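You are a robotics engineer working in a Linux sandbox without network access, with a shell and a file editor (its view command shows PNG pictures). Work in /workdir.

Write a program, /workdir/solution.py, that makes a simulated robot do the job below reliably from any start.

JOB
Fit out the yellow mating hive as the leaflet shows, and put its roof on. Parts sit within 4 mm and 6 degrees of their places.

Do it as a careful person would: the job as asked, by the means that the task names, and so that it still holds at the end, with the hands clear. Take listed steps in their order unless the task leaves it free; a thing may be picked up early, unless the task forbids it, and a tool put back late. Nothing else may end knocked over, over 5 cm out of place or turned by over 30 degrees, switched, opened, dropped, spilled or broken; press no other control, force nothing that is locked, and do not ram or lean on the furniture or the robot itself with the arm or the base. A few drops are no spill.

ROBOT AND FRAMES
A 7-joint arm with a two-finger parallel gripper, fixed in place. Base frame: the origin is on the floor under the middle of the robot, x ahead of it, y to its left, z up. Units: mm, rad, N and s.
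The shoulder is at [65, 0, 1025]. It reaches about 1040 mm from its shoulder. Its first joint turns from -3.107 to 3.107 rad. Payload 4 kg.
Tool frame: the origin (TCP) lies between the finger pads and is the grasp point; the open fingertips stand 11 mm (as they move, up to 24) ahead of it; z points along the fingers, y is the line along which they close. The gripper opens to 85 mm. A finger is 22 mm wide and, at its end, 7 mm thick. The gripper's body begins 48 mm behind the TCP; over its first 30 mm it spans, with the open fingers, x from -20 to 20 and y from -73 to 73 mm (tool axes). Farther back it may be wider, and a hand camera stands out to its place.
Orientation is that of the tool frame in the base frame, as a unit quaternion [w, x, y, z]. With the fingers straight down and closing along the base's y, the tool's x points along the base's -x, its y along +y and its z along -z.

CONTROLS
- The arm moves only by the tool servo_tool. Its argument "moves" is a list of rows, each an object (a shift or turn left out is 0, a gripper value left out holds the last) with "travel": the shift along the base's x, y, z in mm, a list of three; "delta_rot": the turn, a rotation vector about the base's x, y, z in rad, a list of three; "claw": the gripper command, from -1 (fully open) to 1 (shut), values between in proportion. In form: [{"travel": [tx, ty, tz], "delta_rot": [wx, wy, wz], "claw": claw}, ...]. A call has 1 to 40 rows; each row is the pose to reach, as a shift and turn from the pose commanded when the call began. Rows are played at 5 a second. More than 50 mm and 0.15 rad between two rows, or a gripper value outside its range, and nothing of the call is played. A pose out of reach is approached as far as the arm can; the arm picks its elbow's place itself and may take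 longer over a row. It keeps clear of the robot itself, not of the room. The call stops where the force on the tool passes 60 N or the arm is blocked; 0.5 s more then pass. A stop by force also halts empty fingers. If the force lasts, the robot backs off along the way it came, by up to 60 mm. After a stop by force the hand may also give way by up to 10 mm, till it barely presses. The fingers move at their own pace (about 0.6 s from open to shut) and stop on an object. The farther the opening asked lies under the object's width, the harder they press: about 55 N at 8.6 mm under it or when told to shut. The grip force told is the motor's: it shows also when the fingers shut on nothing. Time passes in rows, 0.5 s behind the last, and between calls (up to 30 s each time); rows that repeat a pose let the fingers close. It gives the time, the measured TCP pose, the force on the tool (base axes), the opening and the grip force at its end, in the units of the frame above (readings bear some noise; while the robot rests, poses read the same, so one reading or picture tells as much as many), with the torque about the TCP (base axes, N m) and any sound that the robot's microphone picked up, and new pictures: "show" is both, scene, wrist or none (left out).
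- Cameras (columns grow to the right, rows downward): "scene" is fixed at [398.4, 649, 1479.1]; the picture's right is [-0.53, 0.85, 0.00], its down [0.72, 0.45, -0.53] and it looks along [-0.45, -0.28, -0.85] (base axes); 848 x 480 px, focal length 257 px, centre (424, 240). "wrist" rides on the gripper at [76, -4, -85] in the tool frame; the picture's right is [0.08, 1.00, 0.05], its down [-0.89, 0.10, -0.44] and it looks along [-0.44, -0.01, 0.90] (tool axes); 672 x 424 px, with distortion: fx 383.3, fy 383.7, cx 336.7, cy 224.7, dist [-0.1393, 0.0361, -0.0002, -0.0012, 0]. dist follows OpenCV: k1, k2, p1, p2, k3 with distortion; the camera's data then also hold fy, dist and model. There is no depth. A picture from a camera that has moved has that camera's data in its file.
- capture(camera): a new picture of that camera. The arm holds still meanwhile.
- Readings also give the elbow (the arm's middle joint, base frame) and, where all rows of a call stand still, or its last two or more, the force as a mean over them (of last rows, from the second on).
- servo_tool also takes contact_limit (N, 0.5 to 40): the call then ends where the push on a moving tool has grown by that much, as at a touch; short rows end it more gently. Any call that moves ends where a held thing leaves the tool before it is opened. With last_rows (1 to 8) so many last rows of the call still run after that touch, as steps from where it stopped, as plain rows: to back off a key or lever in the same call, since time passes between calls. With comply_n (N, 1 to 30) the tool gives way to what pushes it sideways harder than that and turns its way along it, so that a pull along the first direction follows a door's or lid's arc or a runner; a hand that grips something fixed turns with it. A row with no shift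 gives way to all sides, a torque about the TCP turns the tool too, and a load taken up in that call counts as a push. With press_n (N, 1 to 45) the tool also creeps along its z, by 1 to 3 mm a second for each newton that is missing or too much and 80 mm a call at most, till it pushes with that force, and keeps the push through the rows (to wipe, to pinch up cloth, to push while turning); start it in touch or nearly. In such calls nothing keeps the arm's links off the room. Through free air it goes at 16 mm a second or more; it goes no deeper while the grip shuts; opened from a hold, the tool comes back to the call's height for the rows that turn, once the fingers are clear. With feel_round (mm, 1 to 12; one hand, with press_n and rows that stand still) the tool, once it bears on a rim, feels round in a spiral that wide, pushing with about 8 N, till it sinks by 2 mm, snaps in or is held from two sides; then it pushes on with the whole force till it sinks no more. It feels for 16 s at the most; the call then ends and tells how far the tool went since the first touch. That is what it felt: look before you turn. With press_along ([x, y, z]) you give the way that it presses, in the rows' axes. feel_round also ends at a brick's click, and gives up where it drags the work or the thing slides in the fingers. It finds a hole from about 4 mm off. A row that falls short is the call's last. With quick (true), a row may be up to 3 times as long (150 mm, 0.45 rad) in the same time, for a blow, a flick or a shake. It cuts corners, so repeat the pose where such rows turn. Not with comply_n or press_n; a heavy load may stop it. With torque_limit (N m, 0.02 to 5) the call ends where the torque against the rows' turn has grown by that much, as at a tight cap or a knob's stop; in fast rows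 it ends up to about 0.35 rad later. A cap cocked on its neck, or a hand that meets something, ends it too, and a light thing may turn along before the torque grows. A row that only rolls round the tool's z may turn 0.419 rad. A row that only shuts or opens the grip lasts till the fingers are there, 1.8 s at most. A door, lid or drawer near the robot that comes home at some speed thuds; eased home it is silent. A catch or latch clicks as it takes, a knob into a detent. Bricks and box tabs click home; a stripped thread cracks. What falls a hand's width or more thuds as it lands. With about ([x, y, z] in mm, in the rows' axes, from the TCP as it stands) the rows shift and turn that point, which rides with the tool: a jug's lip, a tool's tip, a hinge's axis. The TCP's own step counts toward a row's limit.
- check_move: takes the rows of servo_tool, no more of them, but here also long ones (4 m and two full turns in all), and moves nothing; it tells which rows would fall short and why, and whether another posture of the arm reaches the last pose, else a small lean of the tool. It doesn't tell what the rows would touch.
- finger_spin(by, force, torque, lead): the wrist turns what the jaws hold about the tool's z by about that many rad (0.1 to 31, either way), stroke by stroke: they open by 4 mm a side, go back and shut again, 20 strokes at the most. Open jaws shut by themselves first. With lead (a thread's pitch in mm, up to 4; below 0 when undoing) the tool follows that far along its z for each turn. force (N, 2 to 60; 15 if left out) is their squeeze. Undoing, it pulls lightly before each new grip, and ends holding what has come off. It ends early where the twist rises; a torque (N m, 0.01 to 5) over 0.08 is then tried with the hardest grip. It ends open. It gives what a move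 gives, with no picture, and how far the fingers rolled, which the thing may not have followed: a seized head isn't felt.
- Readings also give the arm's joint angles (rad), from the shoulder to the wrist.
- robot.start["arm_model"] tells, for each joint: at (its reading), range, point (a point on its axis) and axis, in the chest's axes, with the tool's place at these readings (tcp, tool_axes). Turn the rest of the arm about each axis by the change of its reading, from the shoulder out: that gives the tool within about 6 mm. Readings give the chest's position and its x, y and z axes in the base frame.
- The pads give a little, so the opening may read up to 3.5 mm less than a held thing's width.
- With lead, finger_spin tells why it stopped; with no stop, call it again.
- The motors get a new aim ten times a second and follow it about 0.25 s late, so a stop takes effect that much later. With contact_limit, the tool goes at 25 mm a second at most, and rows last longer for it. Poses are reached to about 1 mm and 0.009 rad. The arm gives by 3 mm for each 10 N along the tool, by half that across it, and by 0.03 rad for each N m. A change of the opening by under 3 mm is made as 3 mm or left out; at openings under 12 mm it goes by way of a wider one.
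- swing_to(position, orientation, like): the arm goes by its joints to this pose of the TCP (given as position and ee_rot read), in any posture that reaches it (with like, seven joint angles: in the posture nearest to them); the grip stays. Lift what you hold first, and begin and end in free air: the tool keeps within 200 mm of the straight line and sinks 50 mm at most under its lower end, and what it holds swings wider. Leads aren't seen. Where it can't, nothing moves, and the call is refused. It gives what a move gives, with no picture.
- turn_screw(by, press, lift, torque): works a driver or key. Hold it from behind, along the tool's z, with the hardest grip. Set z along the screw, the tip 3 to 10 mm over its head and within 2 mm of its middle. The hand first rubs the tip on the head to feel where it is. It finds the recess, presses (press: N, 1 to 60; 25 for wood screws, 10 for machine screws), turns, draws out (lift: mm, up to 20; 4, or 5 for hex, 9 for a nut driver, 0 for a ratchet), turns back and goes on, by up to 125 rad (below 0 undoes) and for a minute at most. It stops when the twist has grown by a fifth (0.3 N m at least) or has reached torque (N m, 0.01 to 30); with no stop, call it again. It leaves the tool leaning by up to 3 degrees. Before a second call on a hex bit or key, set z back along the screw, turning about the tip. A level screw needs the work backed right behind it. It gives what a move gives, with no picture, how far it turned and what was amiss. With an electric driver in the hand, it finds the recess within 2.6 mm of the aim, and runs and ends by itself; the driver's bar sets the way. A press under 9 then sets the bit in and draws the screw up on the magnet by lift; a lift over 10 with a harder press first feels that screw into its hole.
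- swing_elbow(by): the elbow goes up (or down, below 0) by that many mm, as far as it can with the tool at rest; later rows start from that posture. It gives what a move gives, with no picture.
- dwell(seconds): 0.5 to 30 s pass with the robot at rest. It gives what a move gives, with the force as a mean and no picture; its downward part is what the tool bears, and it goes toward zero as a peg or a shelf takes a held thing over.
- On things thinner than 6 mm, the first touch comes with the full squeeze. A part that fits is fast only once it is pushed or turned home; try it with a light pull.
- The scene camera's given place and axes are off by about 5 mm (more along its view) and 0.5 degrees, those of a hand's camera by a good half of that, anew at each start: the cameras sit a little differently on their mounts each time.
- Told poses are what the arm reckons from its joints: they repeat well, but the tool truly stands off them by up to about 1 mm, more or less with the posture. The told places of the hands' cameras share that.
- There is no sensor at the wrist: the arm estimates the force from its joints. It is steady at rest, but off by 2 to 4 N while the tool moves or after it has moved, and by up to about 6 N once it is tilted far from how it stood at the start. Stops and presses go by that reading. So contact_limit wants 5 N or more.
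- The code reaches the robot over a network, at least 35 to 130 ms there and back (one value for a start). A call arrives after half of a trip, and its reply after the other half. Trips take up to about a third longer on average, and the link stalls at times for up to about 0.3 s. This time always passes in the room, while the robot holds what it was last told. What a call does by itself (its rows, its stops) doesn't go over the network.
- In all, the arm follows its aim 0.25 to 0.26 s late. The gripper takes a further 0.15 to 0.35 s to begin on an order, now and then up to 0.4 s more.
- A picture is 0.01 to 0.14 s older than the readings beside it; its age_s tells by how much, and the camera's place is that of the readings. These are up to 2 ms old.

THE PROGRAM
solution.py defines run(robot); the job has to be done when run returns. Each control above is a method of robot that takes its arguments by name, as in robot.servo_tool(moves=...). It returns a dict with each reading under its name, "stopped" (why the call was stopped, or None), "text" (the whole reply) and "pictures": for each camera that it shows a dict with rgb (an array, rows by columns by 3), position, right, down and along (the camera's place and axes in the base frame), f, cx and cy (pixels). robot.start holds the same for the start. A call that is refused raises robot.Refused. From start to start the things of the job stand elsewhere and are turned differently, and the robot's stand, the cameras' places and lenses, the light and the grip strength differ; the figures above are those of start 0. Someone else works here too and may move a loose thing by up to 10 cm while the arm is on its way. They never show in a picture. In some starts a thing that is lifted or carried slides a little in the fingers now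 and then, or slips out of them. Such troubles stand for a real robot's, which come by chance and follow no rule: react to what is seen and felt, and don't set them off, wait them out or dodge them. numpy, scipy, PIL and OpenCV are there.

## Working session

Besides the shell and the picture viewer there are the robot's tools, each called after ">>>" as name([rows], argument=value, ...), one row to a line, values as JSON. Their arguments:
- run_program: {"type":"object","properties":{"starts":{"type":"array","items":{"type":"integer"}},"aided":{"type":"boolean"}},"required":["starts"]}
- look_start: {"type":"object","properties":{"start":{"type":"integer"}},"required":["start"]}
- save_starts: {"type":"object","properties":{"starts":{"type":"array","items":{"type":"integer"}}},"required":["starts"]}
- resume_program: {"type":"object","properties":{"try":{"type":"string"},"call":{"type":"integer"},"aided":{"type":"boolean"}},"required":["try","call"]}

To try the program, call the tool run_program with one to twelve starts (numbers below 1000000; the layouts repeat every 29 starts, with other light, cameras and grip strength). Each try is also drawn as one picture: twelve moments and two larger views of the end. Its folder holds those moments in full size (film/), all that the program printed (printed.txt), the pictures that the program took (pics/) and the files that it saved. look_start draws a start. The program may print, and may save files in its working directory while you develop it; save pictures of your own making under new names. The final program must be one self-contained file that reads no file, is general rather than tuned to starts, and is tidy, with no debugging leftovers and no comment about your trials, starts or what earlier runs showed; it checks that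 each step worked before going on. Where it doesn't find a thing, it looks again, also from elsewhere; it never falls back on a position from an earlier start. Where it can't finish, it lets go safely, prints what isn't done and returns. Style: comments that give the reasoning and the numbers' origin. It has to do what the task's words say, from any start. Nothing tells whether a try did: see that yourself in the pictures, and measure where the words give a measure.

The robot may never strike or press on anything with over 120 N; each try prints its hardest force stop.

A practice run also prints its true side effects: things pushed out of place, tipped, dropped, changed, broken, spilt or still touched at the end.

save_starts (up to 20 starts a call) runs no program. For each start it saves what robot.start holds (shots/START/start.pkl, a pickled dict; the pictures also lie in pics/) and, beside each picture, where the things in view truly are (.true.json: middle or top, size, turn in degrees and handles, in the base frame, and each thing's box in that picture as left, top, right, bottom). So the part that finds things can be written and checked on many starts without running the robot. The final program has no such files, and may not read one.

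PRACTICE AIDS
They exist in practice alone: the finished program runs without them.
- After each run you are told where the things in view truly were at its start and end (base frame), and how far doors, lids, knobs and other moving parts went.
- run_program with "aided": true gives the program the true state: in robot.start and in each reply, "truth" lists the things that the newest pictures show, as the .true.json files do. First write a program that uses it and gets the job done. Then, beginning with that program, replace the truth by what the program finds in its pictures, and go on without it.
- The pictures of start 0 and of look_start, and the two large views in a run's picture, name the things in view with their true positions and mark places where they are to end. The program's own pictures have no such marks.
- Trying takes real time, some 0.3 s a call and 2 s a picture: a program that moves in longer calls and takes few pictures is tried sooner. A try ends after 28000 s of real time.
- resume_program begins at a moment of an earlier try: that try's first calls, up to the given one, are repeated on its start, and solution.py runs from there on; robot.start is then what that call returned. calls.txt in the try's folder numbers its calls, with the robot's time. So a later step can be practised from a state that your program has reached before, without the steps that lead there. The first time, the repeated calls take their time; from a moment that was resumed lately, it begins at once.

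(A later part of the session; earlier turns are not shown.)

View /workdir/v/a.png

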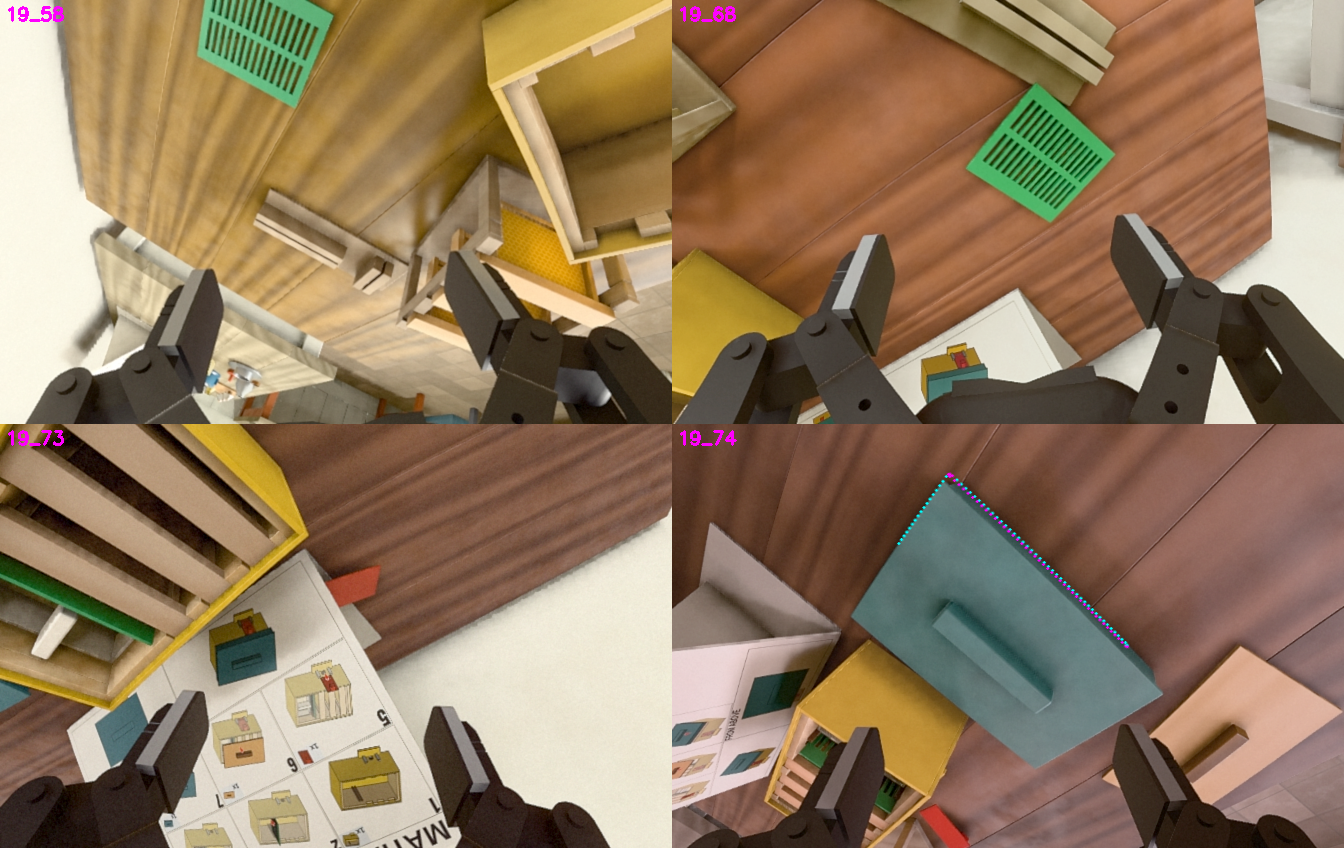

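```bash
cd /workdir && ls && ls src dev && wc -l src/*.py && cat build.sh && cat src/a_head.py src/b_shapes.py
```

```text
build.sh
dev
pics
runs
shots
solution.py
src
start0
v
dev:
base.py
cache
cal0.py
cal1.py
common.py
dims.py
e1.py
ed.py
hand.py
hue.py
ik_tail.txt
knob.py
leaf.py
lg.sh
lib.py
o1
o2
one.py
p1.py
p2.py
p3.py
p4.py
p5.py
reg.py
show.py
show2.py
survey_tail.txt
t1.py
t10.py
t11.py
t12.py
t13.py
t14.py
t15.py
t16.py
t17.py
t18.py
t19.py
t2.py
t3.py
t4.py
t5.py
t6.py
t7.py
t8.py
t9.py
tri.py
vis0.py
wrap.py

src:
a_head.py
b_shapes.py
c_sight.py
d_scene.py
e_arm.py
f_plan.py
g_job.py
   81 src/a_head.py
  186 src/b_shapes.py
  212 src/c_sight.py
  297 src/d_scene.py
  161 src/e_arm.py
  239 src/f_plan.py
  284 src/g_job.py
 1460 total
#!/bin/sh
cd /workdir
if [ "$1" = clean ]; then cat src/*.py > solution.py; else cat src/*.py dev/wrap.py $1 > solution.py; fi
python -c "import ast;ast.parse(open('/workdir/solution.py').read())"
"""Fits out the mating hive in the leaflet's order: queen excluder, feeder, three frames,
entrance slide, crown board, roof.

Every thing is known as a union of boxes, and is located by fitting the edges of that shape to
the pictures. The same fits calibrate the cameras. Grips are chosen by checking candidates
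against a model of the arm and the hand. Units are mm, rad, N and s; a pose is a 4 x 4 matrix.
"""
import contextlib
import copy
import functools
import itertools
from collections import namedtuple

import cv2
import numpy as np
from scipy.spatial.transform import Rotation

X, Y, Z = np.eye(3)


# ------------------------------------------------------------------------------------ poses

def unit(v):
    return v / np.maximum(np.linalg.norm(v, axis=-1, keepdims=True), 1e-9)


def wrap(angle):
    return (angle + np.pi) % (2 * np.pi) - np.pi


def pose(place=(0, 0, 0), axes=np.eye(3)):
    T = np.eye(4)
    T[:3, :3], T[:3, 3] = axes, place
    return T


def turn(vector, about=(0, 0, 0)):
    """The pose that turns by a rotation vector about a point."""
    R = cv2.Rodrigues(np.asarray(vector, float))[0]
    return pose(about - R @ about, R)


def swing(a, b):
    """The least rotation vector that takes the direction a to the direction b."""
    return unit(np.cross(a, b)) * np.arccos(np.clip(unit(a) @ unit(b), -1, 1))


def inverse(T):
    return pose(-T[:3, :3].T @ T[:3, 3], T[:3, :3].T)


def apply(T, points):
    return np.asarray(points, float) @ T[:3, :3].T + T[:3, 3]


def difference(A, B):
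    """Shift and rotation vector, in base axes, that lead from pose A to pose B."""
    return B[:3, 3] - A[:3, 3], Rotation.from_matrix(B[:3, :3] @ A[:3, :3].T).as_rotvec()


def moved(T, shift=(0, 0, 0), rotation=(0, 0, 0)):
    return pose(T[:3, 3] + shift, turn(rotation)[:3, :3] @ T[:3, :3])


def standing(place, yaw):
    return moved(pose(place), rotation=yaw * Z)


def yaw_of(T):
    return np.arctan2(T[1, 0], T[0, 0])


def level(angle):
    return np.array([np.cos(angle), np.sin(angle), 0])


def square(axes):
    """The nearest true rotation."""
    U, _, V = np.linalg.svd(axes)
    return U @ V


# ----------------------------------------------------------------------------------- shapes

class Shape:
    """A union of boxes, each given as (x span, y span, z span[, material])."""

    def __init__(self, boxes):
        spans = np.sort(np.array([box[:3] for box in boxes], float), axis=2)
        self.lo, self.hi = spans[..., 0], spans[..., 1]
        self.material = np.array([box[3] if len(box) > 3 else 0 for box in boxes])
        self.corners = np.array([c for box in spans for c in itertools.product(*box)])
        self.middle = (self.lo.min(0) + self.hi.max(0)) / 2
        self.radius = np.linalg.norm(self.corners - self.middle, axis=1).max()

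    def hides(self, eye, points):
        """Which of the points lie behind the shape, seen from the eye."""
        rays = points - eye
        rays = np.where(abs(rays) < 1e-9, 1e-9, rays)[:, None]
        a, b = (self.lo - eye) / rays, (self.hi - eye) / rays
        enter, leave = np.minimum(a, b).max(2), np.maximum(a, b).min(2)
        return ((0 < enter) & (enter < np.minimum(leave, 1))).any(1)


class Model(Shape):
    """A shape with points, some 5 mm apart, on those edges that can show in a picture."""

    def __init__(self, boxes, least=1):
        super().__init__(boxes)
        samples = {}
        for (lo, hi), a, i, j in itertools.product(zip(self.lo, self.hi), range(3), (0, 1), (0, 1)):
            along, u, v = np.roll(np.eye(3), -a, axis=0)
            start = lo + (hi - lo) * (i * u + j * v)
            u, v = u * (2 * i - 1), v * (2 * j - 1)
            quarters = np.array([-u - v, u - v, u + v, v - u])
            count = max(int((hi[a] - lo[a]) / 5) + 1, least)
            for step in (np.arange(count) + 0.5) / count:
                point = start + step * (hi - lo) * along
                probes = (point + 0.05 * quarters)[:, None]
                inside = ((probes > self.lo) & (probes < self.hi)).all(2)
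                filled = inside.any(1)
                flush = filled.sum() == 2 and np.ptp(self.material[inside.argmax(1)][filled]) == 0
                if not (flush or filled.all()):
                    samples[tuple(point.round(1))] = (
                        point, along, u, v, unit(quarters[~filled].sum(0)), filled.sum() == 1)
        # u and v are the normals of the two faces that meet at the edge.
        self.points, self.along, self.u, self.v, self.out, self.convex = map(
            np.array, zip(*samples.values()))
        self.points -= 0.35 * self.out * self.convex[:, None]     # outer edges are a little blunt

    def scaled(self, size):
        twin = copy.copy(self)
        for name in ('lo', 'hi', 'corners', 'middle', 'radius', 'points'):
            setattr(twin, name, getattr(self, name) * size)
        return twin


class Thing:
    """A shape at a pose."""

    def __init__(self, kind, shape, T):
        self.kind, self.shape, self.T = kind, shape, T
        self.holder = None      # the thing in which it has been set
        self.found = True       # else the pose is no more than a guess

    def at(self, T):
        return Thing(self.kind, self.shape, T)

    @property
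    def middle(self):
        return apply(self.T, self.shape.middle)

    @property
    def heights(self):
        return apply(self.T, self.shape.corners)[:, 2]

    def hides(self, eye, points):
        back = inverse(self.T)
        return self.shape.hides(apply(back, eye), apply(back, points))

    def gap(self, other):
        """A lower bound of the distance to another thing, by separating axes; below 0 they overlap."""
        a, b = self.shape, other.shape
        rough = np.linalg.norm(self.middle - other.middle) - a.radius - b.radius
        if rough > 40:
            return rough
        T = inverse(self.T) @ other.T
        axes = np.vstack([np.eye(3), T[:3, :3].T, np.cross(np.eye(3)[:, None], T[:3, :3].T).reshape(9, 3)])
        axes = unit(axes[np.linalg.norm(axes, axis=1) > 1e-3]).T
        apart = abs(((a.lo + a.hi) / 2 @ axes)[:, None] - apply(T, (b.lo + b.hi) / 2) @ axes)
        reach = ((a.hi - a.lo) @ abs(axes))[:, None] + (b.hi - b.lo) @ abs(T[:3, :3].T @ axes)
        return (apart - reach / 2).max(2).min()


def span(half, middle=0):
    return middle - half, middle + half


# The kit's measures were taken from close pictures, and are given for its largest size. All of
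# it comes at one common size between 0.92 and 1, which the program measures. Each origin lies
# in the middle of the thing's underside. The hive's x points to the feeder's end, and its
# entrance is on the side of -y.
RIM, LEDGE, NOTCH, FLOOR = 116, 110, 100, 10          # heights in the hive
NOTCHES, GROOVE, ENTRANCE = (-80, -40, 0), 28, -40    # places along the hive
WALL, GUIDE_GAP, GUIDE_TOP = 69.6, 4.6, 45            # the outer wall and the slide's guides
SLOT_FLOOR, SLOT_TOP, SHORT_SLOT = 6, 28, -70         # the slotted block
SIDES = (-1, 1)


def hive_boxes():
    boxes = [(span(112), span(WALL), (0, FLOOR)),
             (span(40, ENTRANCE), (-WALL, -WALL - 30), (0, FLOOR))]
    ends = [-100] + [x + s * 12 for x in NOTCHES for s in SIDES] + [100]
    lip = -WALL - GUIDE_GAP
    for s in SIDES:
        lining = (s * 57.5, s * 65.5)
        boxes += [((s * 108, s * 112), span(WALL), (FLOOR, RIM)),
                  (span(108), (s * 65.5, s * WALL), (FLOOR, RIM)),
                  ((s * 100, s * 108), span(65.5), (FLOOR, LEDGE), 1),
                  (span(100), lining, (FLOOR, NOTCH), 1),
                  (span(2.4, ENTRANCE + s * 25.8), (-WALL, lip), (FLOOR, GUIDE_TOP), 2),
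                  (span(5.1, ENTRANCE + s * 23.1), (lip, lip - 3.3), (FLOOR, GUIDE_TOP), 2)]
        boxes += [(ends[i:i + 2], lining, (NOTCH, LEDGE), 1) for i in (0, 2, 4, 6)]
        boxes += [(span(2.5, GROOVE + k * 5), (s * 51.5, s * 57.5), (FLOOR, 92), 2) for k in SIDES]
    return boxes


def stand_boxes():
    boxes = [(span(85), span(69.5), (0, 8))]
    for s in SIDES:
        rail = (s * 57.5, s * 69.5)
        boxes += [(span(7, k * 78), rail, (8, 86)) for k in SIDES] + [(span(85), rail, (86, 99))]
        boxes += [(x, rail, (99, 104)) for x in ((-85, -68), (-42, -13), (13, 42), (68, 85))]
    return boxes


MODELS = {
    'hive': Model(hive_boxes()),
    'stand': Model(stand_boxes()),
    'block': Model([(span(40), span(105), (0, SLOT_FLOOR))]
                   + [(span(6.2, s * 7.95), (-19.5, 104.5), (SLOT_FLOOR, SLOT_TOP)) for s in SIDES]
                   + [(span(30), span(6.2, SHORT_SLOT + s * 7.95), (SLOT_FLOOR, SLOT_TOP))
                      for s in SIDES]),
    'excluder': Model([(span(1.5), span(56), (0, 97))], least=5),      # held, it shows edge on
    'feeder': Model([(span(29), span(55), (0, 27)), (span(26), span(6), (27, 92))]
                    + [(span(1.5, s * 27.5), span(55), (27, 70)) for s in SIDES]
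                    + [(span(26), span(1.5, s * 53.5), (27, 70)) for s in SIDES]),
    'frame': Model([(span(11), span(64.5), (78, 88)), (span(8), span(53), (0, 5)),
                    (span(1), span(47), (5, 78), 1)]
                   + [(span(8), span(3, s * 50), (5, 78)) for s in SIDES]),
    'slide': Model([(span(22), span(1.5), (0, 84)), (span(8), (-17.8, -1.5), (67, 83))]),
    'crown board': Model([(span(106.5), span(64), (0, 5)), (span(40), span(9), (5, 19), 1)]),
    'roof': Model([(span(119), span(76.5), (27, 34)), (span(122), span(79.5), (34, 35)), (span(60), span(11), (35, 53))]
                  + [(span(2, s * 117), span(76.5), (0, 27)) for s in SIDES]
                  + [(span(115), span(2, s * 74.5), (0, 27)) for s in SIDES]),
}

PAD, PAD_THICK, PAD_LONG, WIDEST = 11, 7, 38, 85      # a finger pad (half width), the opening


def tip_ahead(opening):
    """How far the fingertips stand ahead of the TCP: they swing on 57 mm links, from the given
    11 mm when open to 24 mm when shut."""
    return min(24.0, np.sqrt(57 ** 2 - (opening / 2 - 5) ** 2) - 32)


@functools.lru_cache(None)
def hand_shape(opening, lens, pads=True):
    """The hand in the tool's frame: given measures, and beyond them what the scene camera shows."""
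    tip, half = tip_ahead(opening), opening / 2
    boxes = [(span(14.5), span(max(half + 31, 66)), (-92, tip - 62)),     # outer finger links
             (span(20), span(max(half + 8, 30)), (-92, tip - 62)),         # inner ones
             (span(27), span(38), (-90, -78)),                             # the round, tapering body
             (span(39), span(26), (-125, -90)), (span(31), span(41), (-125, -90)),
             (span(46), span(46), (-350, -125)),
             ((-62, -39), span(18), (-130, -80)),                          # plug
             (span(48), (46, 84), (-200, -130)),                           # sensor housing
             ((39, lens[0] + 26), span(17, lens[1]), (-135, lens[2] - 12)),
             (span(20, lens[0]), span(17, lens[1]), (lens[2] - 12, lens[2] + 6))]   # camera
    for s in SIDES:
        boxes += [(span(wide), (s * max(half - inward, 0), s * (half + out)), (tip - 62, tip - back))
                  for wide, inward, out, back in ((20, 15, 0, 52), (20, 0, 21, PAD_LONG), (14.5, 0, 34, PAD_LONG))]
        if pads:
            boxes += [(span(PAD), (s * half, s * (half + PAD_THICK)), (tip - PAD_LONG, tip)),
                      (span(8), (s * half, s * (half + 13)), (tip - PAD_LONG, tip - 5.5))]     # its backing
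    return Shape(boxes)
```

```bash
cd /workdir && cat src/c_sight.py src/d_scene.py
```

```text
# ---------------------------------------------------------------- fitting shapes to pictures

# The two strongly coloured parts: two colour ratios (as logarithms) that mark them; the least that
# these reach from afar and from close by, where grazing sight pales the excluder; and what an edge
# still counts without a change of colour, as a bench may be as red as the slide.
HUES = {'excluder': (((-1, 1, 0), (0, 1, -1)), 0.08, -0.2, 0),
        'slide': (((1, -1, 0), (1, 0, -1)), 0.3, 0.3, 0.6)}


def logarithm(light):
    """In logarithms an edge has the same contrast in light and shade. The offset quiets the grain."""
    return np.log(np.maximum(light, 0) + 25)


class View:
    """A picture of the hand's camera, with what may hide something in it: the hand with its
    load as they stood then, and the things."""

    def __init__(self, picture, hand, things):
        self.hand, self.things = hand, things
        axes = square(np.column_stack([picture['right'], picture['down'], picture['along']]))
        self.T = self.told = pose(picture['position'], axes)
        self.focus = np.array([picture['f'], picture.get('fy', picture['f'])])
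        self.centre = np.array([picture['cx'], picture['cy']]) - 0.5    # to pixel middles
        self.distortion = picture.get('dist', np.zeros(5))
        self.image = cv2.GaussianBlur(np.float32(picture['rgb']), (0, 0), 0.6)

    def project(self, points):
        p = apply(inverse(self.T), points)
        x, y = np.moveaxis(p[..., :2] / np.maximum(p[..., 2:], 1), -1, 0)
        k1, k2, p1, p2, k3 = self.distortion
        r = np.minimum(x * x + y * y, 3.5)       # the polynomial holds only within the picture
        k = 1 + r * (k1 + r * (k2 + r * k3)) + 2 * np.clip(p1 * y + p2 * x, -0.02, 0.02)
        return np.stack([x * k + p2 * r, y * k + p1 * r], -1) * self.focus + self.centre

    def sees(self, points, things):
        pixels = self.project(points)
        seen = ((pixels > 4) & (pixels < np.array(self.image.shape[1::-1]) - 5)).all(1)
        seen &= (points - self.T[:3, 3]) @ self.T[:3, 2] > 20
        for thing in things:
            if seen.any():
                seen[seen] = ~thing.hides(self.T[:3, 3], points[seen])
        return seen

    def light(self, pixels):
        return cv2.remap(self.image, np.float32(pixels), None, cv2.INTER_CUBIC,
                         borderMode=cv2.BORDER_REPLICATE)


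class Outline:
    """Those edge points of a thing that show in a view, and what the picture holds across them."""

    def __init__(self, view, thing):
        self.view, self.thing = view, thing
        shape = thing.shape
        others = [other for other in view.hand + view.things if other.shape is not shape]
        points = apply(thing.T, shape.points + 0.75 * shape.out)
        # Other things are given some slack, as the poses of things in touch may overlap a little.
        self.seen = view.sees(points, [thing]) & view.sees(points + 4 * unit(view.T[:3, 3] - points), others)
        rays = apply(inverse(thing.T), view.T[:3, 3]) - shape.points
        silhouette = shape.convex & ((rays * shape.u).sum(1) * (rays * shape.v).sum(1) < 0)
        self.weight = np.where(silhouette, 1, 0.5)[self.seen]     # creases show by shading only
        if thing.kind in HUES:
            beyond = shape.points + 0.75 * shape.out - 0.5 * rays
            self.contour = (silhouette & ~shape.hides(shape.points[0] + rays[0], beyond))[self.seen]
            self.weight *= np.where(self.contour, 1, 0.5)
        # A point counts by the pixels that it stands for, so edges seen end on count little.
        self.distance = np.linalg.norm(rays[self.seen], axis=1)
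        pixels = 5 * view.focus[0] * np.linalg.norm(np.cross(shape.along, rays)[self.seen], axis=1) / self.distance ** 2
        self.weight *= np.minimum(pixels / 4, np.sqrt(pixels / 4))

    def project(self):
        """Brings the pixels up to date, and the gain: pixels across the edge for 1 mm of shift."""
        shape, T = self.thing.shape, self.thing.T
        self.points = apply(T, shape.points[self.seen])
        self.pixels = self.view.project(self.points)
        slopes = (self.view.project(self.points[:, None] + 0.1 * np.eye(3)) - self.pixels[:, None]) * 10
        self.tangent = unit(np.einsum('ni,nij->nj', shape.along[self.seen] @ T[:3, :3].T, slopes))
        self.normal = self.tangent[:, ::-1] * (-1, 1)
        self.gain = np.einsum('nij,nj->ni', slopes, self.normal)
        return self

    def leverage(self, frame):
        """Pixels across the edge for a shift along, and a turn about, each axis of a frame."""
        torque = np.cross(self.points - frame[:3, 3], self.gain)
        return np.hstack([self.gain @ frame[:3, :3], torque @ frame[:3, :3]])

    def peaks(self, reach):
        """In half pixels from -reach to reach across each edge point: how clear an edge the
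        picture has there (0 to 1), and its exact offset."""
        steps = np.arange(-reach - 2, reach + 2.1, 0.5)
        across = self.pixels[:, None] + steps[:, None] * self.normal[:, None]
        light = sum(self.view.light(across + s * self.tangent[:, None]) for s in (-1.5, 0, 1.5)) / 3
        change = np.linalg.norm(light[:, 4:-2] - light[:, 2:-4], axis=2)
        a, b, c = change[:, :-2], change[:, 1:-1], change[:, 2:]
        colours = logarithm(light)
        contrast = ((colours[:, 5:-3] - colours[:, 3:-5]) ** 2).sum(2)
        # Grain and wood texture stay under 0.05 a pixel; real edges lie at 0.1 to 0.6.
        clear = ((b > a) & (b >= c)) * contrast / (contrast + 0.07 ** 2)
        if self.thing.kind in HUES:
            # The part's colour has to end at its contour, and to go on across its other edges.
            ratios, afar, close, plain = HUES[self.thing.kind]
            hue = ((colours + 0.3 * (light > 249)) @ np.float32(ratios).T).min(2)    # allows for overexposure
            outward = (self.thing.shape.out[self.seen] @ self.thing.T[:3, :3].T * self.gain).sum(1) > 0
            inner, outer = np.where(outward[:, None], (hue[:, :-8], hue[:, 8:]), (hue[:, 8:], hue[:, :-8]))
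            fall = (inner - outer) / np.maximum(inner, 0.3)
            clear *= inner > np.where(self.distance[:, None] < 220, close, afar)
            clear *= np.clip(np.where(self.contour[:, None], 4 * fall, 2 - 3 * abs(fall)), plain, 1)
        return clear, steps[4:-4] + np.clip(0.25 * (a - c) / np.minimum(a - 2 * b + c, -1e-9), -0.5, 0.5)

    def match(self, reach):
        """For each edge point the weight and the offset of the likeliest edge in the picture."""
        clear, offset = self.project().peaks(reach)
        best = np.arange(len(clear)), (clear * np.exp(-1.4 * (offset / reach) ** 2)).argmax(1)
        return clear[best] * self.weight, offset[best]


def outlines(views, thing):
    return [line for line in (Outline(view, thing) for view in views) if len(line.weight) > 5]


def nudged(T, frame, step):
    """The pose after a shift and a turn (six numbers) in the axes of a frame."""
    T = frame @ moved(pose(), step[:3], step[3:]) @ inverse(frame) @ T
    return pose(T[:3, 3], square(T[:3, :3]))      # rounding errors would multiply from fit to fit


def robust_step(A, offset, weight, gone, spread, reach):
    """Least squares that discount stray edges. The unknowns have gone that far from their first
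    guess, and are expected within spread of it."""
    step = np.zeros(len(spread))
    for _ in range(5):
        trust = weight / (1 + (4 * (offset - A @ step) / reach) ** 2) ** 2
        step = np.linalg.solve(A.T * trust @ A + np.diag(spread ** -2.0),
                               A.T @ (trust * offset) - gone / spread ** 2)
    return step


def search(lines, frame, spread):
    """The step within spread that lays most edge points on edges. A random search that narrows
    down, as least squares alone would settle on a neighbouring parallel edge."""
    A = np.vstack([line.project().leverage(frame) for line in lines]) * spread
    lengths = np.linalg.norm(A, axis=1)
    telling = np.flatnonzero(lengths > 0.1 * lengths.max())
    travel = np.sqrt((lengths[telling] ** 2).mean())
    reach = int(min(2.2 * travel, 70)) + 3
    clear = np.vstack([line.peaks(reach)[0] * line.weight[:, None] for line in lines])
    random = np.random.default_rng(0)
    some = random.permutation(telling)[:300]
    A, clear = np.float32(2 * A[some]), np.float32(clear[some])
    starts = np.arange(len(A)) * clear.shape[1]
    steps = np.vstack([np.zeros(6), random.uniform(-1, 1, (2000, 6))])
    for width in 0.3 * 0.6 ** np.arange(6):
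        blurred = cv2.GaussianBlur(clear, (0, 1), max(1.6, 0.8 * width * travel)).ravel()
        columns = np.clip(np.float32(steps) @ A.T + 2 * reach + 0.5, 0, 4 * reach).astype(int)
        score = blurred[starts + columns].sum(1) * (1 - 0.01 * (steps ** 2).sum(1))     # ties go to short steps
        best = steps[np.argsort(-score)[:30]]
        steps = np.vstack([best, np.repeat(best, 25, 0) + width * random.normal(size=(750, 6))])
        steps = np.clip(steps, -1.2, 1.2)
    return best[0] * spread


def support(lines):
    """The share of the edge points that have an edge of the picture within about a pixel. It is
    taken for the worst of the thing's axes, as a shift along some edges leaves those in place."""
    if not lines:
        return 0
    clear, offset = np.hstack([line.match(2) for line in lines])
    found, weight = clear * np.exp(-0.5 * offset ** 2), np.hstack([line.weight for line in lines])
    overall = found.sum() / (weight.sum() + 8)      # a few points alone prove nothing
    telling = np.vstack([unit(line.gain @ line.thing.T[:3, :3]) ** 2 for line in lines])
    return min(overall, ((found @ telling + 4 * overall) / (weight @ telling + 4)).min())


def fit(thing, views, spread, frame=None):
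    """Moves the thing to where the views show it, and gives the support. spread tells how far
    it may be off, along and about the axes of frame (else the base's, at its middle)."""
    frame = pose(thing.middle) if frame is None else frame
    spread = np.array(spread, float)
    lines = outlines(views, thing)
    if not lines:
        return 0
    gone = search(lines, frame, spread)
    thing.T = nudged(thing.T, frame, gone)
    lines = outlines(views, thing)
    for reach in (4, 3, 2) if lines else ():
        weight, offset = np.hstack([line.match(reach) for line in lines])
        A = np.vstack([line.leverage(frame) for line in lines])
        weight /= 1 + (0.5 * A[:, :3]) ** 2 @ np.ones(3)      # from close by the model's own errors count
        step = robust_step(A, offset, weight, gone, spread / 2, reach)
        thing.T, gone = nudged(thing.T, frame, step), gone + step
    return support(lines)


def shows(view, thing):
    """The support that a view gives a thing within 2 mm of its pose."""
    before = thing.T
    rating = fit(thing, [view], (2, 2, 2, 0.01, 0.01, 0.01))
    thing.T = before
    return rating


def best_fit(thing, views, trials, frame):
    """Fits a thing from several first guesses, and keeps the best supported pose. Each trial is
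    a pose, the spreads of the fits that follow one another, and the support that it forfeits
    for being less likely."""
    rated = []
    for thing.T, spreads, doubt in trials:
        rated.append(([fit(thing, views, spread, frame) for spread in spreads][-1] - doubt, thing.T))
    thing.T = max(rated, key=lambda pair: pair[0])[1]


# --------------------------------------------------------------------------- finding things

CELL, PLAN = 3.0, 1020      # a plan view's cell, and its half width: a little over the arm's reach
SURE = 0.33                 # the least support at which a fit is believed
FAINT = 0.2                 # the same where something else vouches for it, such as the colour


def on_table(shift, yaw):
    """The spread of a thing that stands on a level surface."""
    return shift, shift, 1, 0.003, 0.003, yaw


def enlarged(image, factor):
    return cv2.resize(np.float32(image), None, fx=factor, fy=factor)


def from_above(view, height, fineness=1):
    """A view's picture cast on a level plane, and a weight that favours steep sight."""
    ticks = np.arange(-PLAN, PLAN, 8 * CELL) + 3.5 * CELL
    points = np.dstack(np.meshgrid(ticks, ticks, height))
    seen = view.sees(points.reshape(-1, 3), view.hand).reshape(points.shape[:2])
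    weight = enlarged(seen, 8) ** 4 * enlarged(unit(points - view.T[:3, 3])[..., 2] ** 6, 8)
    return logarithm(view.light(enlarged(view.project(points), 8 * fineness))), weight


def table_height(views):
    """The height at which neighbouring views agree best on the texture."""
    def agreement(height):
        layers = [from_above(view, height) for view in views]
        signs = [np.sign(cv2.GaussianBlur(c[..., 1], (0, 0), 1.2) - cv2.GaussianBlur(c[..., 1], (0, 0), 4))
                 * (weight > 0.01) for c, weight in layers]
        products = np.multiply(signs[1:], signs[:-1])
        return products.sum() / (abs(products).sum() + 1)

    rough = max(np.arange(600, 900, 15), key=agreement)       # any bench that one stands at
    return float(max(rough + np.arange(-9, 10, 3), key=agreement))


def rectangles(views, size, height, tint, solid):
    """Places and yaws of level rectangles of a size at a height, the likeliest first. They are
    rated by the edges along their four sides, and by standing out in the tint (weights of red,
    green and blue). A solid one also has the tint rising inward across each side."""
    tinted = edges = total = 0
    for view in views:
        colours, weight = from_above(view, height, 2)
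        gx, gy = cv2.Sobel(colours, -1, 1, 0) / 8, cv2.Sobel(colours, -1, 0, 1) / 8
        xx, yy, xy = (cv2.transform(g, np.ones((1, 3))) for g in (gx * gx, gy * gy, gx * gy))
        # With doubled angles, edges add up whichever of their sides is the brighter.
        doubled = np.dstack([xx - yy, 2 * xy]) / (xx + yy + 0.12 ** 2)[..., None]
        edges += enlarged(doubled, 0.5) * weight[..., None]
        tinted += enlarged(colours, 0.5) @ np.float32(tint) * weight
        total += weight
    tinted = (tinted - total * tinted.sum() / total.sum()) / (total + 1e-4)
    layers = cv2.GaussianBlur(np.float32(np.dstack([edges / (total[..., None] + 0.003), tinted])), (0, 0), 1.3)
    a, b = (int(round(side / 2 / CELL)) for side in size)
    best, yaws = np.zeros((2, *total.shape), np.float32)
    for yaw in np.radians(np.arange(0, 180, 5, np.float32)):
        spin = cv2.getRotationMatrix2D((PLAN / CELL, PLAN / CELL), float(np.degrees(yaw)), 1)
        cos, sin, shade = cv2.split(cv2.warpAffine(layers, spin, best.shape))
        across = cos * np.cos(2 * yaw) + sin * np.sin(2 * yaw)
        score = 0
        for axis, half, side in ((1, a, (1, 2 * b + 1)), (0, b, (2 * a + 1, 1))):
            edge = cv2.blur(across if axis else -across, side)
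            rise = cv2.blur(cv2.Sobel(shade, -1, axis, 1 - axis), side) * (0.5 if solid else 0)
            score += sum(np.roll(np.sqrt(np.maximum(edge + s * rise, 0)), s * half, axis) for s in SIDES)
        contrast = cv2.blur(shade, (2 * a + 1, 2 * b + 1)) - cv2.blur(shade, (2 * a + 25, 2 * b + 25))
        score = cv2.warpAffine(score ** 2 * np.sqrt(0.003 + np.maximum(contrast, 0)), spin, best.shape,
                               flags=cv2.WARP_INVERSE_MAP | cv2.INTER_LINEAR)
        yaws[score > best], best = yaw, np.maximum(best, score)
    while best.max() > 0:
        cell = cv2.minMaxLoc(best)[3]
        yield np.array(cell) * CELL - PLAN, yaws[cell[::-1]]
        cv2.circle(best, cell, 6 + min(a, b) // 2, 0, -1)


def laid(kind, rotation):
    """The pose of a model that is turned so and rests at height 0, its middle over the origin."""
    corners = apply(turn(rotation), MODELS[kind].corners)
    return moved(turn(rotation), -(corners.min(0) + corners.max(0) * (1, 1, 0)) / (2, 2, 1))


# How a thing may rest: its pose under the middle of the rectangle that it shows from above, that
# rectangle's size and height, the thing's tint, and whether the rectangle is solid.
GREY, WOOD, RED, GREEN = (-0.6, 0, 1), (0.5, 0.5, 0), (1, -1, 0), (-1, 1.5, -0.5)
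RESTS = {
    'roof': [(pose(), (244, 159), 35, (-1, 0.5, 0.5), True)],
    'crown board': [(pose(), (213, 128), 5, WOOD, True)],
    'hive': [(pose(), (214, 129), 113, (0, 0, 0), False)],     # some benches are as yellow
    'frame': [(pose((0, 0, 21)), (22, 129), 109, WOOD, True)],
    'stand': [(pose(), (170, 139), 8, GREY, False), (pose(), (170, 127), 101, GREY, False)],
    'feeder': [(pose(), (56, 108), 70, GREY, False)],
    'excluder': [(pose((0, 0, SLOT_FLOOR)), (14, 112), 85, GREEN, True)],
    'block': [(pose(), (80, 210), 6, GREY, True)],
    'slide': [(laid('slide', 1.32 * X), (44, 82), 10, RED, True),      # on its knob
              (laid('slide', -np.pi / 2 * X), (44, 82), 10, RED, True)],
}
# Spreads of a part that rests where it is thought to, and of one that may be caught on something.
CLOSELY, ROUGHLY = np.array([(1.7, 1.7, 1.2, 0.025, 0.025, 0.02), (5, 5, 5, 0.09, 0.09, 0.06)])
ONE_WAY_ROUND = ('hive', 'block', 'slide')
STANDING = ('hive', 'roof', 'crown board', 'feeder', 'stand', 'block')


class Scene:
    """What is known of the bench and the things on it."""

    def __init__(self):
        self.things = []
        self.table = 800      # a cautious guess, until it is measured
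        self.bench = []       # places at which there is bench, as things stood there
        self.size = 0.96
        self.mount_error = pose()      # from the hand camera's told pose to its true one

    def all(self, kind):
        return [thing for thing in self.things if thing.kind == kind]

    def make(self, kind, T):
        return Thing(kind, MODELS[kind].scaled(self.size), T)

    def within(self, thing, place, yaw=0):
        """A pose given in the measures of a thing's model."""
        return thing.T @ standing(self.size * np.array(place), yaw)

    def guesses(self, kind, views):
        """Poses at which a thing may be: by what holds it or what it holds, and by its looks."""
        if kind == 'stand':
            yield from (self.within(frame, (0, 0, -21)) for frame in self.all('frame'))
        if kind == 'block':
            for plate in self.all('excluder'):
                for s in SIDES:
                    place = self.within(plate, (0, s * 42.5, 0))[:2, 3]
                    yield standing((*place, self.table), yaw_of(plate.T) + (s > 0) * np.pi)
        for rest, size, height, tint, solid in RESTS[kind]:
            found = rectangles(views, self.size * np.array(size), self.table + self.size * height, tint, solid)
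            for place, yaw in itertools.islice(found, 6):
                for flip in (0, np.pi)[:1 + (kind in ONE_WAY_ROUND)]:
                    yield standing((*place, self.table), yaw + flip) @ pose(self.size * rest[:3, 3], rest[:3, :3])

    def find(self, things, views):
        """Moves things of one kind to where the views show them: as they were, or else at the best
        supported poses. One that shows nowhere keeps its pose, and counts as not found."""
        kind = things[0].kind
        self.things[:] = [thing for thing in self.things if thing not in things]
        others = [other for other in self.things if other.found and other.kind in MODELS and other.holder not in things]

        def sightings(poses, spread, bonus):
            for trial in (self.make(kind, T) for T in poses):
                if all(trial.gap(other) > -14 for other in others):
                    rating = fit(trial, views, spread)
                    if kind not in STANDING:
                        rating = fit(trial, views, 2 * CLOSELY)
                    # Chance gives a large outline up to 0.45 somewhere on the bench.
                    if rating + bonus > (FAINT if kind in HUES else 0.48) + 0.1 * (kind == 'slide'):
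                        if all(trial.gap(other) > -7 for other in others):
                            yield rating + bonus, trial

        rated = list(sightings([thing.T for thing in things], on_table(7, 0.06), 0.1))
        if len(rated) < len(things) or not all(thing.found for thing in things):
            rough = kind in ('excluder', 'block')
            rated += sightings(self.guesses(kind, views), on_table(25, 0.3) if rough else on_table(14, 0.15), 0)
        missing = list(things)
        for _, trial in sorted(rated, key=lambda pair: -pair[0]):
            if missing and all(trial.gap(thing) > 0 for thing in things if thing not in missing):
                nearest = min(missing, key=lambda thing: np.linalg.norm(thing.middle - trial.middle))
                self.shift(nearest, trial.T)
                missing.remove(nearest)
        for thing in things:
            thing.found = thing not in missing
        self.things += things

    def find_loose(self, views):
        for kind in RESTS:
            things = [thing for thing in self.all(kind) if not thing.holder]
            if things:
                self.find(things, views)

    def begin(self, views):
        """Starts afresh from the roof, whose plain outline gives a first measure of everything."""
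        def assume(table, size, mount_error, T):
            self.table, self.size, self.mount_error = table, size, mount_error
            self.things[:] = [self.make('roof', T)]
            for view in views:
                view.T = view.told @ mount_error
            return self.things[0]

        trials, first = [], (table_height(views), 0.96, pose())
        assume(*first, pose())
        for T in list(self.guesses('roof', views)):
            roof = assume(*first, T)
            fit(roof, views, on_table(14, 0.15))
            self.calibrate(views, (8, 8, 6, 4, 3))
            rating = support(outlines(views, roof)) * (abs(self.size - 0.96) < 0.12)
            trials.append((rating, self.table, self.size, self.mount_error, roof.T))
        assume(*max(trials, key=lambda trial: trial[0])[1:])

    def refit(self, thing, views, least=SURE):
        """Brings the pose of a thing up to date. Tells whether enough of it was in view for that."""
        before = thing.T
        if thing.kind in STANDING and abs(before[2, 3] - self.table) < 4 and before[2, 2] > 0.999:
            T = standing((*before[:2, 3], self.table), yaw_of(before))
            trials = [(T, [on_table(4, 0.03)], 0), (T, [on_table(15, 0.1), on_table(3, 0.02)], 0.1)]
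        else:
            trials = [(before, [CLOSELY], 0), (before, [on_table(6, 0.06), CLOSELY], 0.05),
                      (before, [ROUGHLY], 0.09), (moved(before, 6 * Z), [2 * ROUGHLY, CLOSELY], 0.13)]
        best_fit(thing, views, trials, pose(thing.middle))
        # Each view counts by itself, as the thing may have been moved between them.
        ratings = [shows(line.view, thing) for line in outlines(views, thing) if line.weight.sum() > 20]
        T, thing.T = thing.T, before
        if ratings:
            thing.found = min(ratings) > (FAINT if thing.kind in HUES else least)
            if not thing.found:
                raise Trouble(f'the {thing.kind} does not show where it was expected')
            self.shift(thing, T)
        return bool(ratings)

    def shift(self, thing, T):
        """Gives a thing a new pose, along with the parts that were set in it."""
        for part in self.things:
            if part.holder is thing:
                part.T = T @ inverse(thing.T) @ part.T
        thing.T = T

    def find_leaflet(self, views):
        """The leaflet matters as an obstacle: a white board, 410 to 450 mm wide, that roughly faces
        the robot and leans back at 54 degrees. It is sought as the pose at which the pictures are
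        bluer just inside its lower and side edges than just outside."""
        slope = np.array([0, 0.59, 0.81])
        pairs = self.size * np.array([[(x * X + 12 * slope, x * X - 14 * Y) for x in np.linspace(-185, 185, 7)]]
                         + [[(s * 203 * X + up * slope, s * 245 * X + up * slope) for up in range(20, 160, 20)]
                            for s in SIDES])
        random = np.random.default_rng(0)
        trials = random.uniform((550, 0, -0.5), (950, 1.5, 0.5), (30000, 3))
        for width in (25, 15, 8, 4):
            far, bearing, askew = trials.T[..., None]
            places, facings = far * np.exp(1j * bearing), np.exp(1j * (bearing + askew))
            flat = places + facings * (pairs.reshape(-1, 3) @ (-1j, 1, 0))
            points = np.dstack([flat.real, flat.imag, 0 * far + self.table + pairs[..., 2].ravel()])
            contrast = count = 0
            for view in views:
                blue = logarithm(view.light(view.project(points))[..., 2]).reshape(-1, *pairs.shape[:3])
                seen = view.sees(points.reshape(-1, 3), []).reshape(blue.shape).all(3)
                contrast += (np.clip(blue @ (1, -1), -0.4, 0.4) * seen).sum(2)
                count += seen.sum(2)
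            best = trials[np.argsort(-(contrast / (count + 4)).min(1))[:60]]
            trials = np.repeat(best, 40, 0) + width * random.normal(size=(2400, 3)) / (1, 700, 200)
        far, bearing, askew = np.median(best[:20], 0)
        steps = Shape([(span(245), (0.72 * z - 10, 215), (z, z + 29)) for z in range(0, 290, 29)])
        self.things.append(Thing('leaflet', steps, standing(far * level(bearing) + self.table * Z, bearing + askew - np.pi / 2)))

    def align(self, view):
        """Shifts a view onto the things as they are known, for as long as the mount is not."""
        lines = [line for thing in self.things if thing.kind in STANDING for line in outlines([view], thing)]
        if lines:
            frame = pose(np.vstack([line.project().points for line in lines]).mean(0))
            step = search(lines, frame, np.array([14, 14, 14, 0.015, 0.015, 0.02]))
            view.T = nudged(view.T, frame, -step)

    def calibrate(self, views, reaches):
        """Adjusts together the camera's mount, the bench's height, the kit's size and the places
        of the things that stand on the bench. Each view may be off a little by itself, too."""
        things = list({thing: 0 for view in views for thing in view.things if thing.kind in STANDING})
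        first = 8 + 6 * len(views)
        spread = np.array([3] * 3 + [0.006] * 3 + [15, 0.04] + ([0.3] * 3 + [0.0007] * 3) * len(views)
                          + [10, 10, 0.1] * len(things))
        for thing in things:
            thing.T = standing((*thing.T[:2, 3], self.table), yaw_of(thing.T))
        for reach in reaches:
            gone = np.zeros(len(spread))
            gone[:6] = np.hstack(difference(pose(), self.mount_error))
            blocks, matches = [], []
            for v, view in enumerate(views):
                own = slice(8 + 6 * v, 14 + 6 * v)
                gone[own] = np.hstack(difference(pose(), inverse(view.told @ self.mount_error) @ view.T))
                for t, thing in enumerate(things):
                    for line in outlines([view], thing) if thing in view.things else ():
                        matches.append(line.match(reach))
                        A = np.zeros((len(line.weight), len(spread)))
                        A[:, :6] = A[:, own] = -line.leverage(view.T)
                        A[:, 6] = line.gain[:, 2]
                        A[:, 7] = (line.gain * (line.points - thing.T[:3, 3])).sum(1) / self.size
                        A[:, first + 3 * t:first + 3 * t + 3] = line.leverage(thing.T)[:, (0, 1, 5)]
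                        blocks.append(A)
            if not matches:
                return
            weight, offset = np.hstack(matches)
            step = robust_step(np.vstack(blocks), offset, weight, gone, spread, reach)
            self.mount_error = nudged(self.mount_error, self.mount_error, step[:6])
            self.table, self.size = self.table + step[6], self.size + step[7]
            for view, own in zip(views, step[8:first].reshape(-1, 6)):
                view.T = nudged(view.T, view.T, step[:6] + own)
            for thing, (x, y, yaw) in zip(things, step[first:].reshape(-1, 3)):
                thing.T = thing.T @ standing((x, y, 0), yaw)
            for thing in {*things, *self.things}:
                thing.T = moved(thing.T, step[6] * Z)
                if thing.kind in MODELS:
                    thing.shape = MODELS[thing.kind].scaled(self.size)
```

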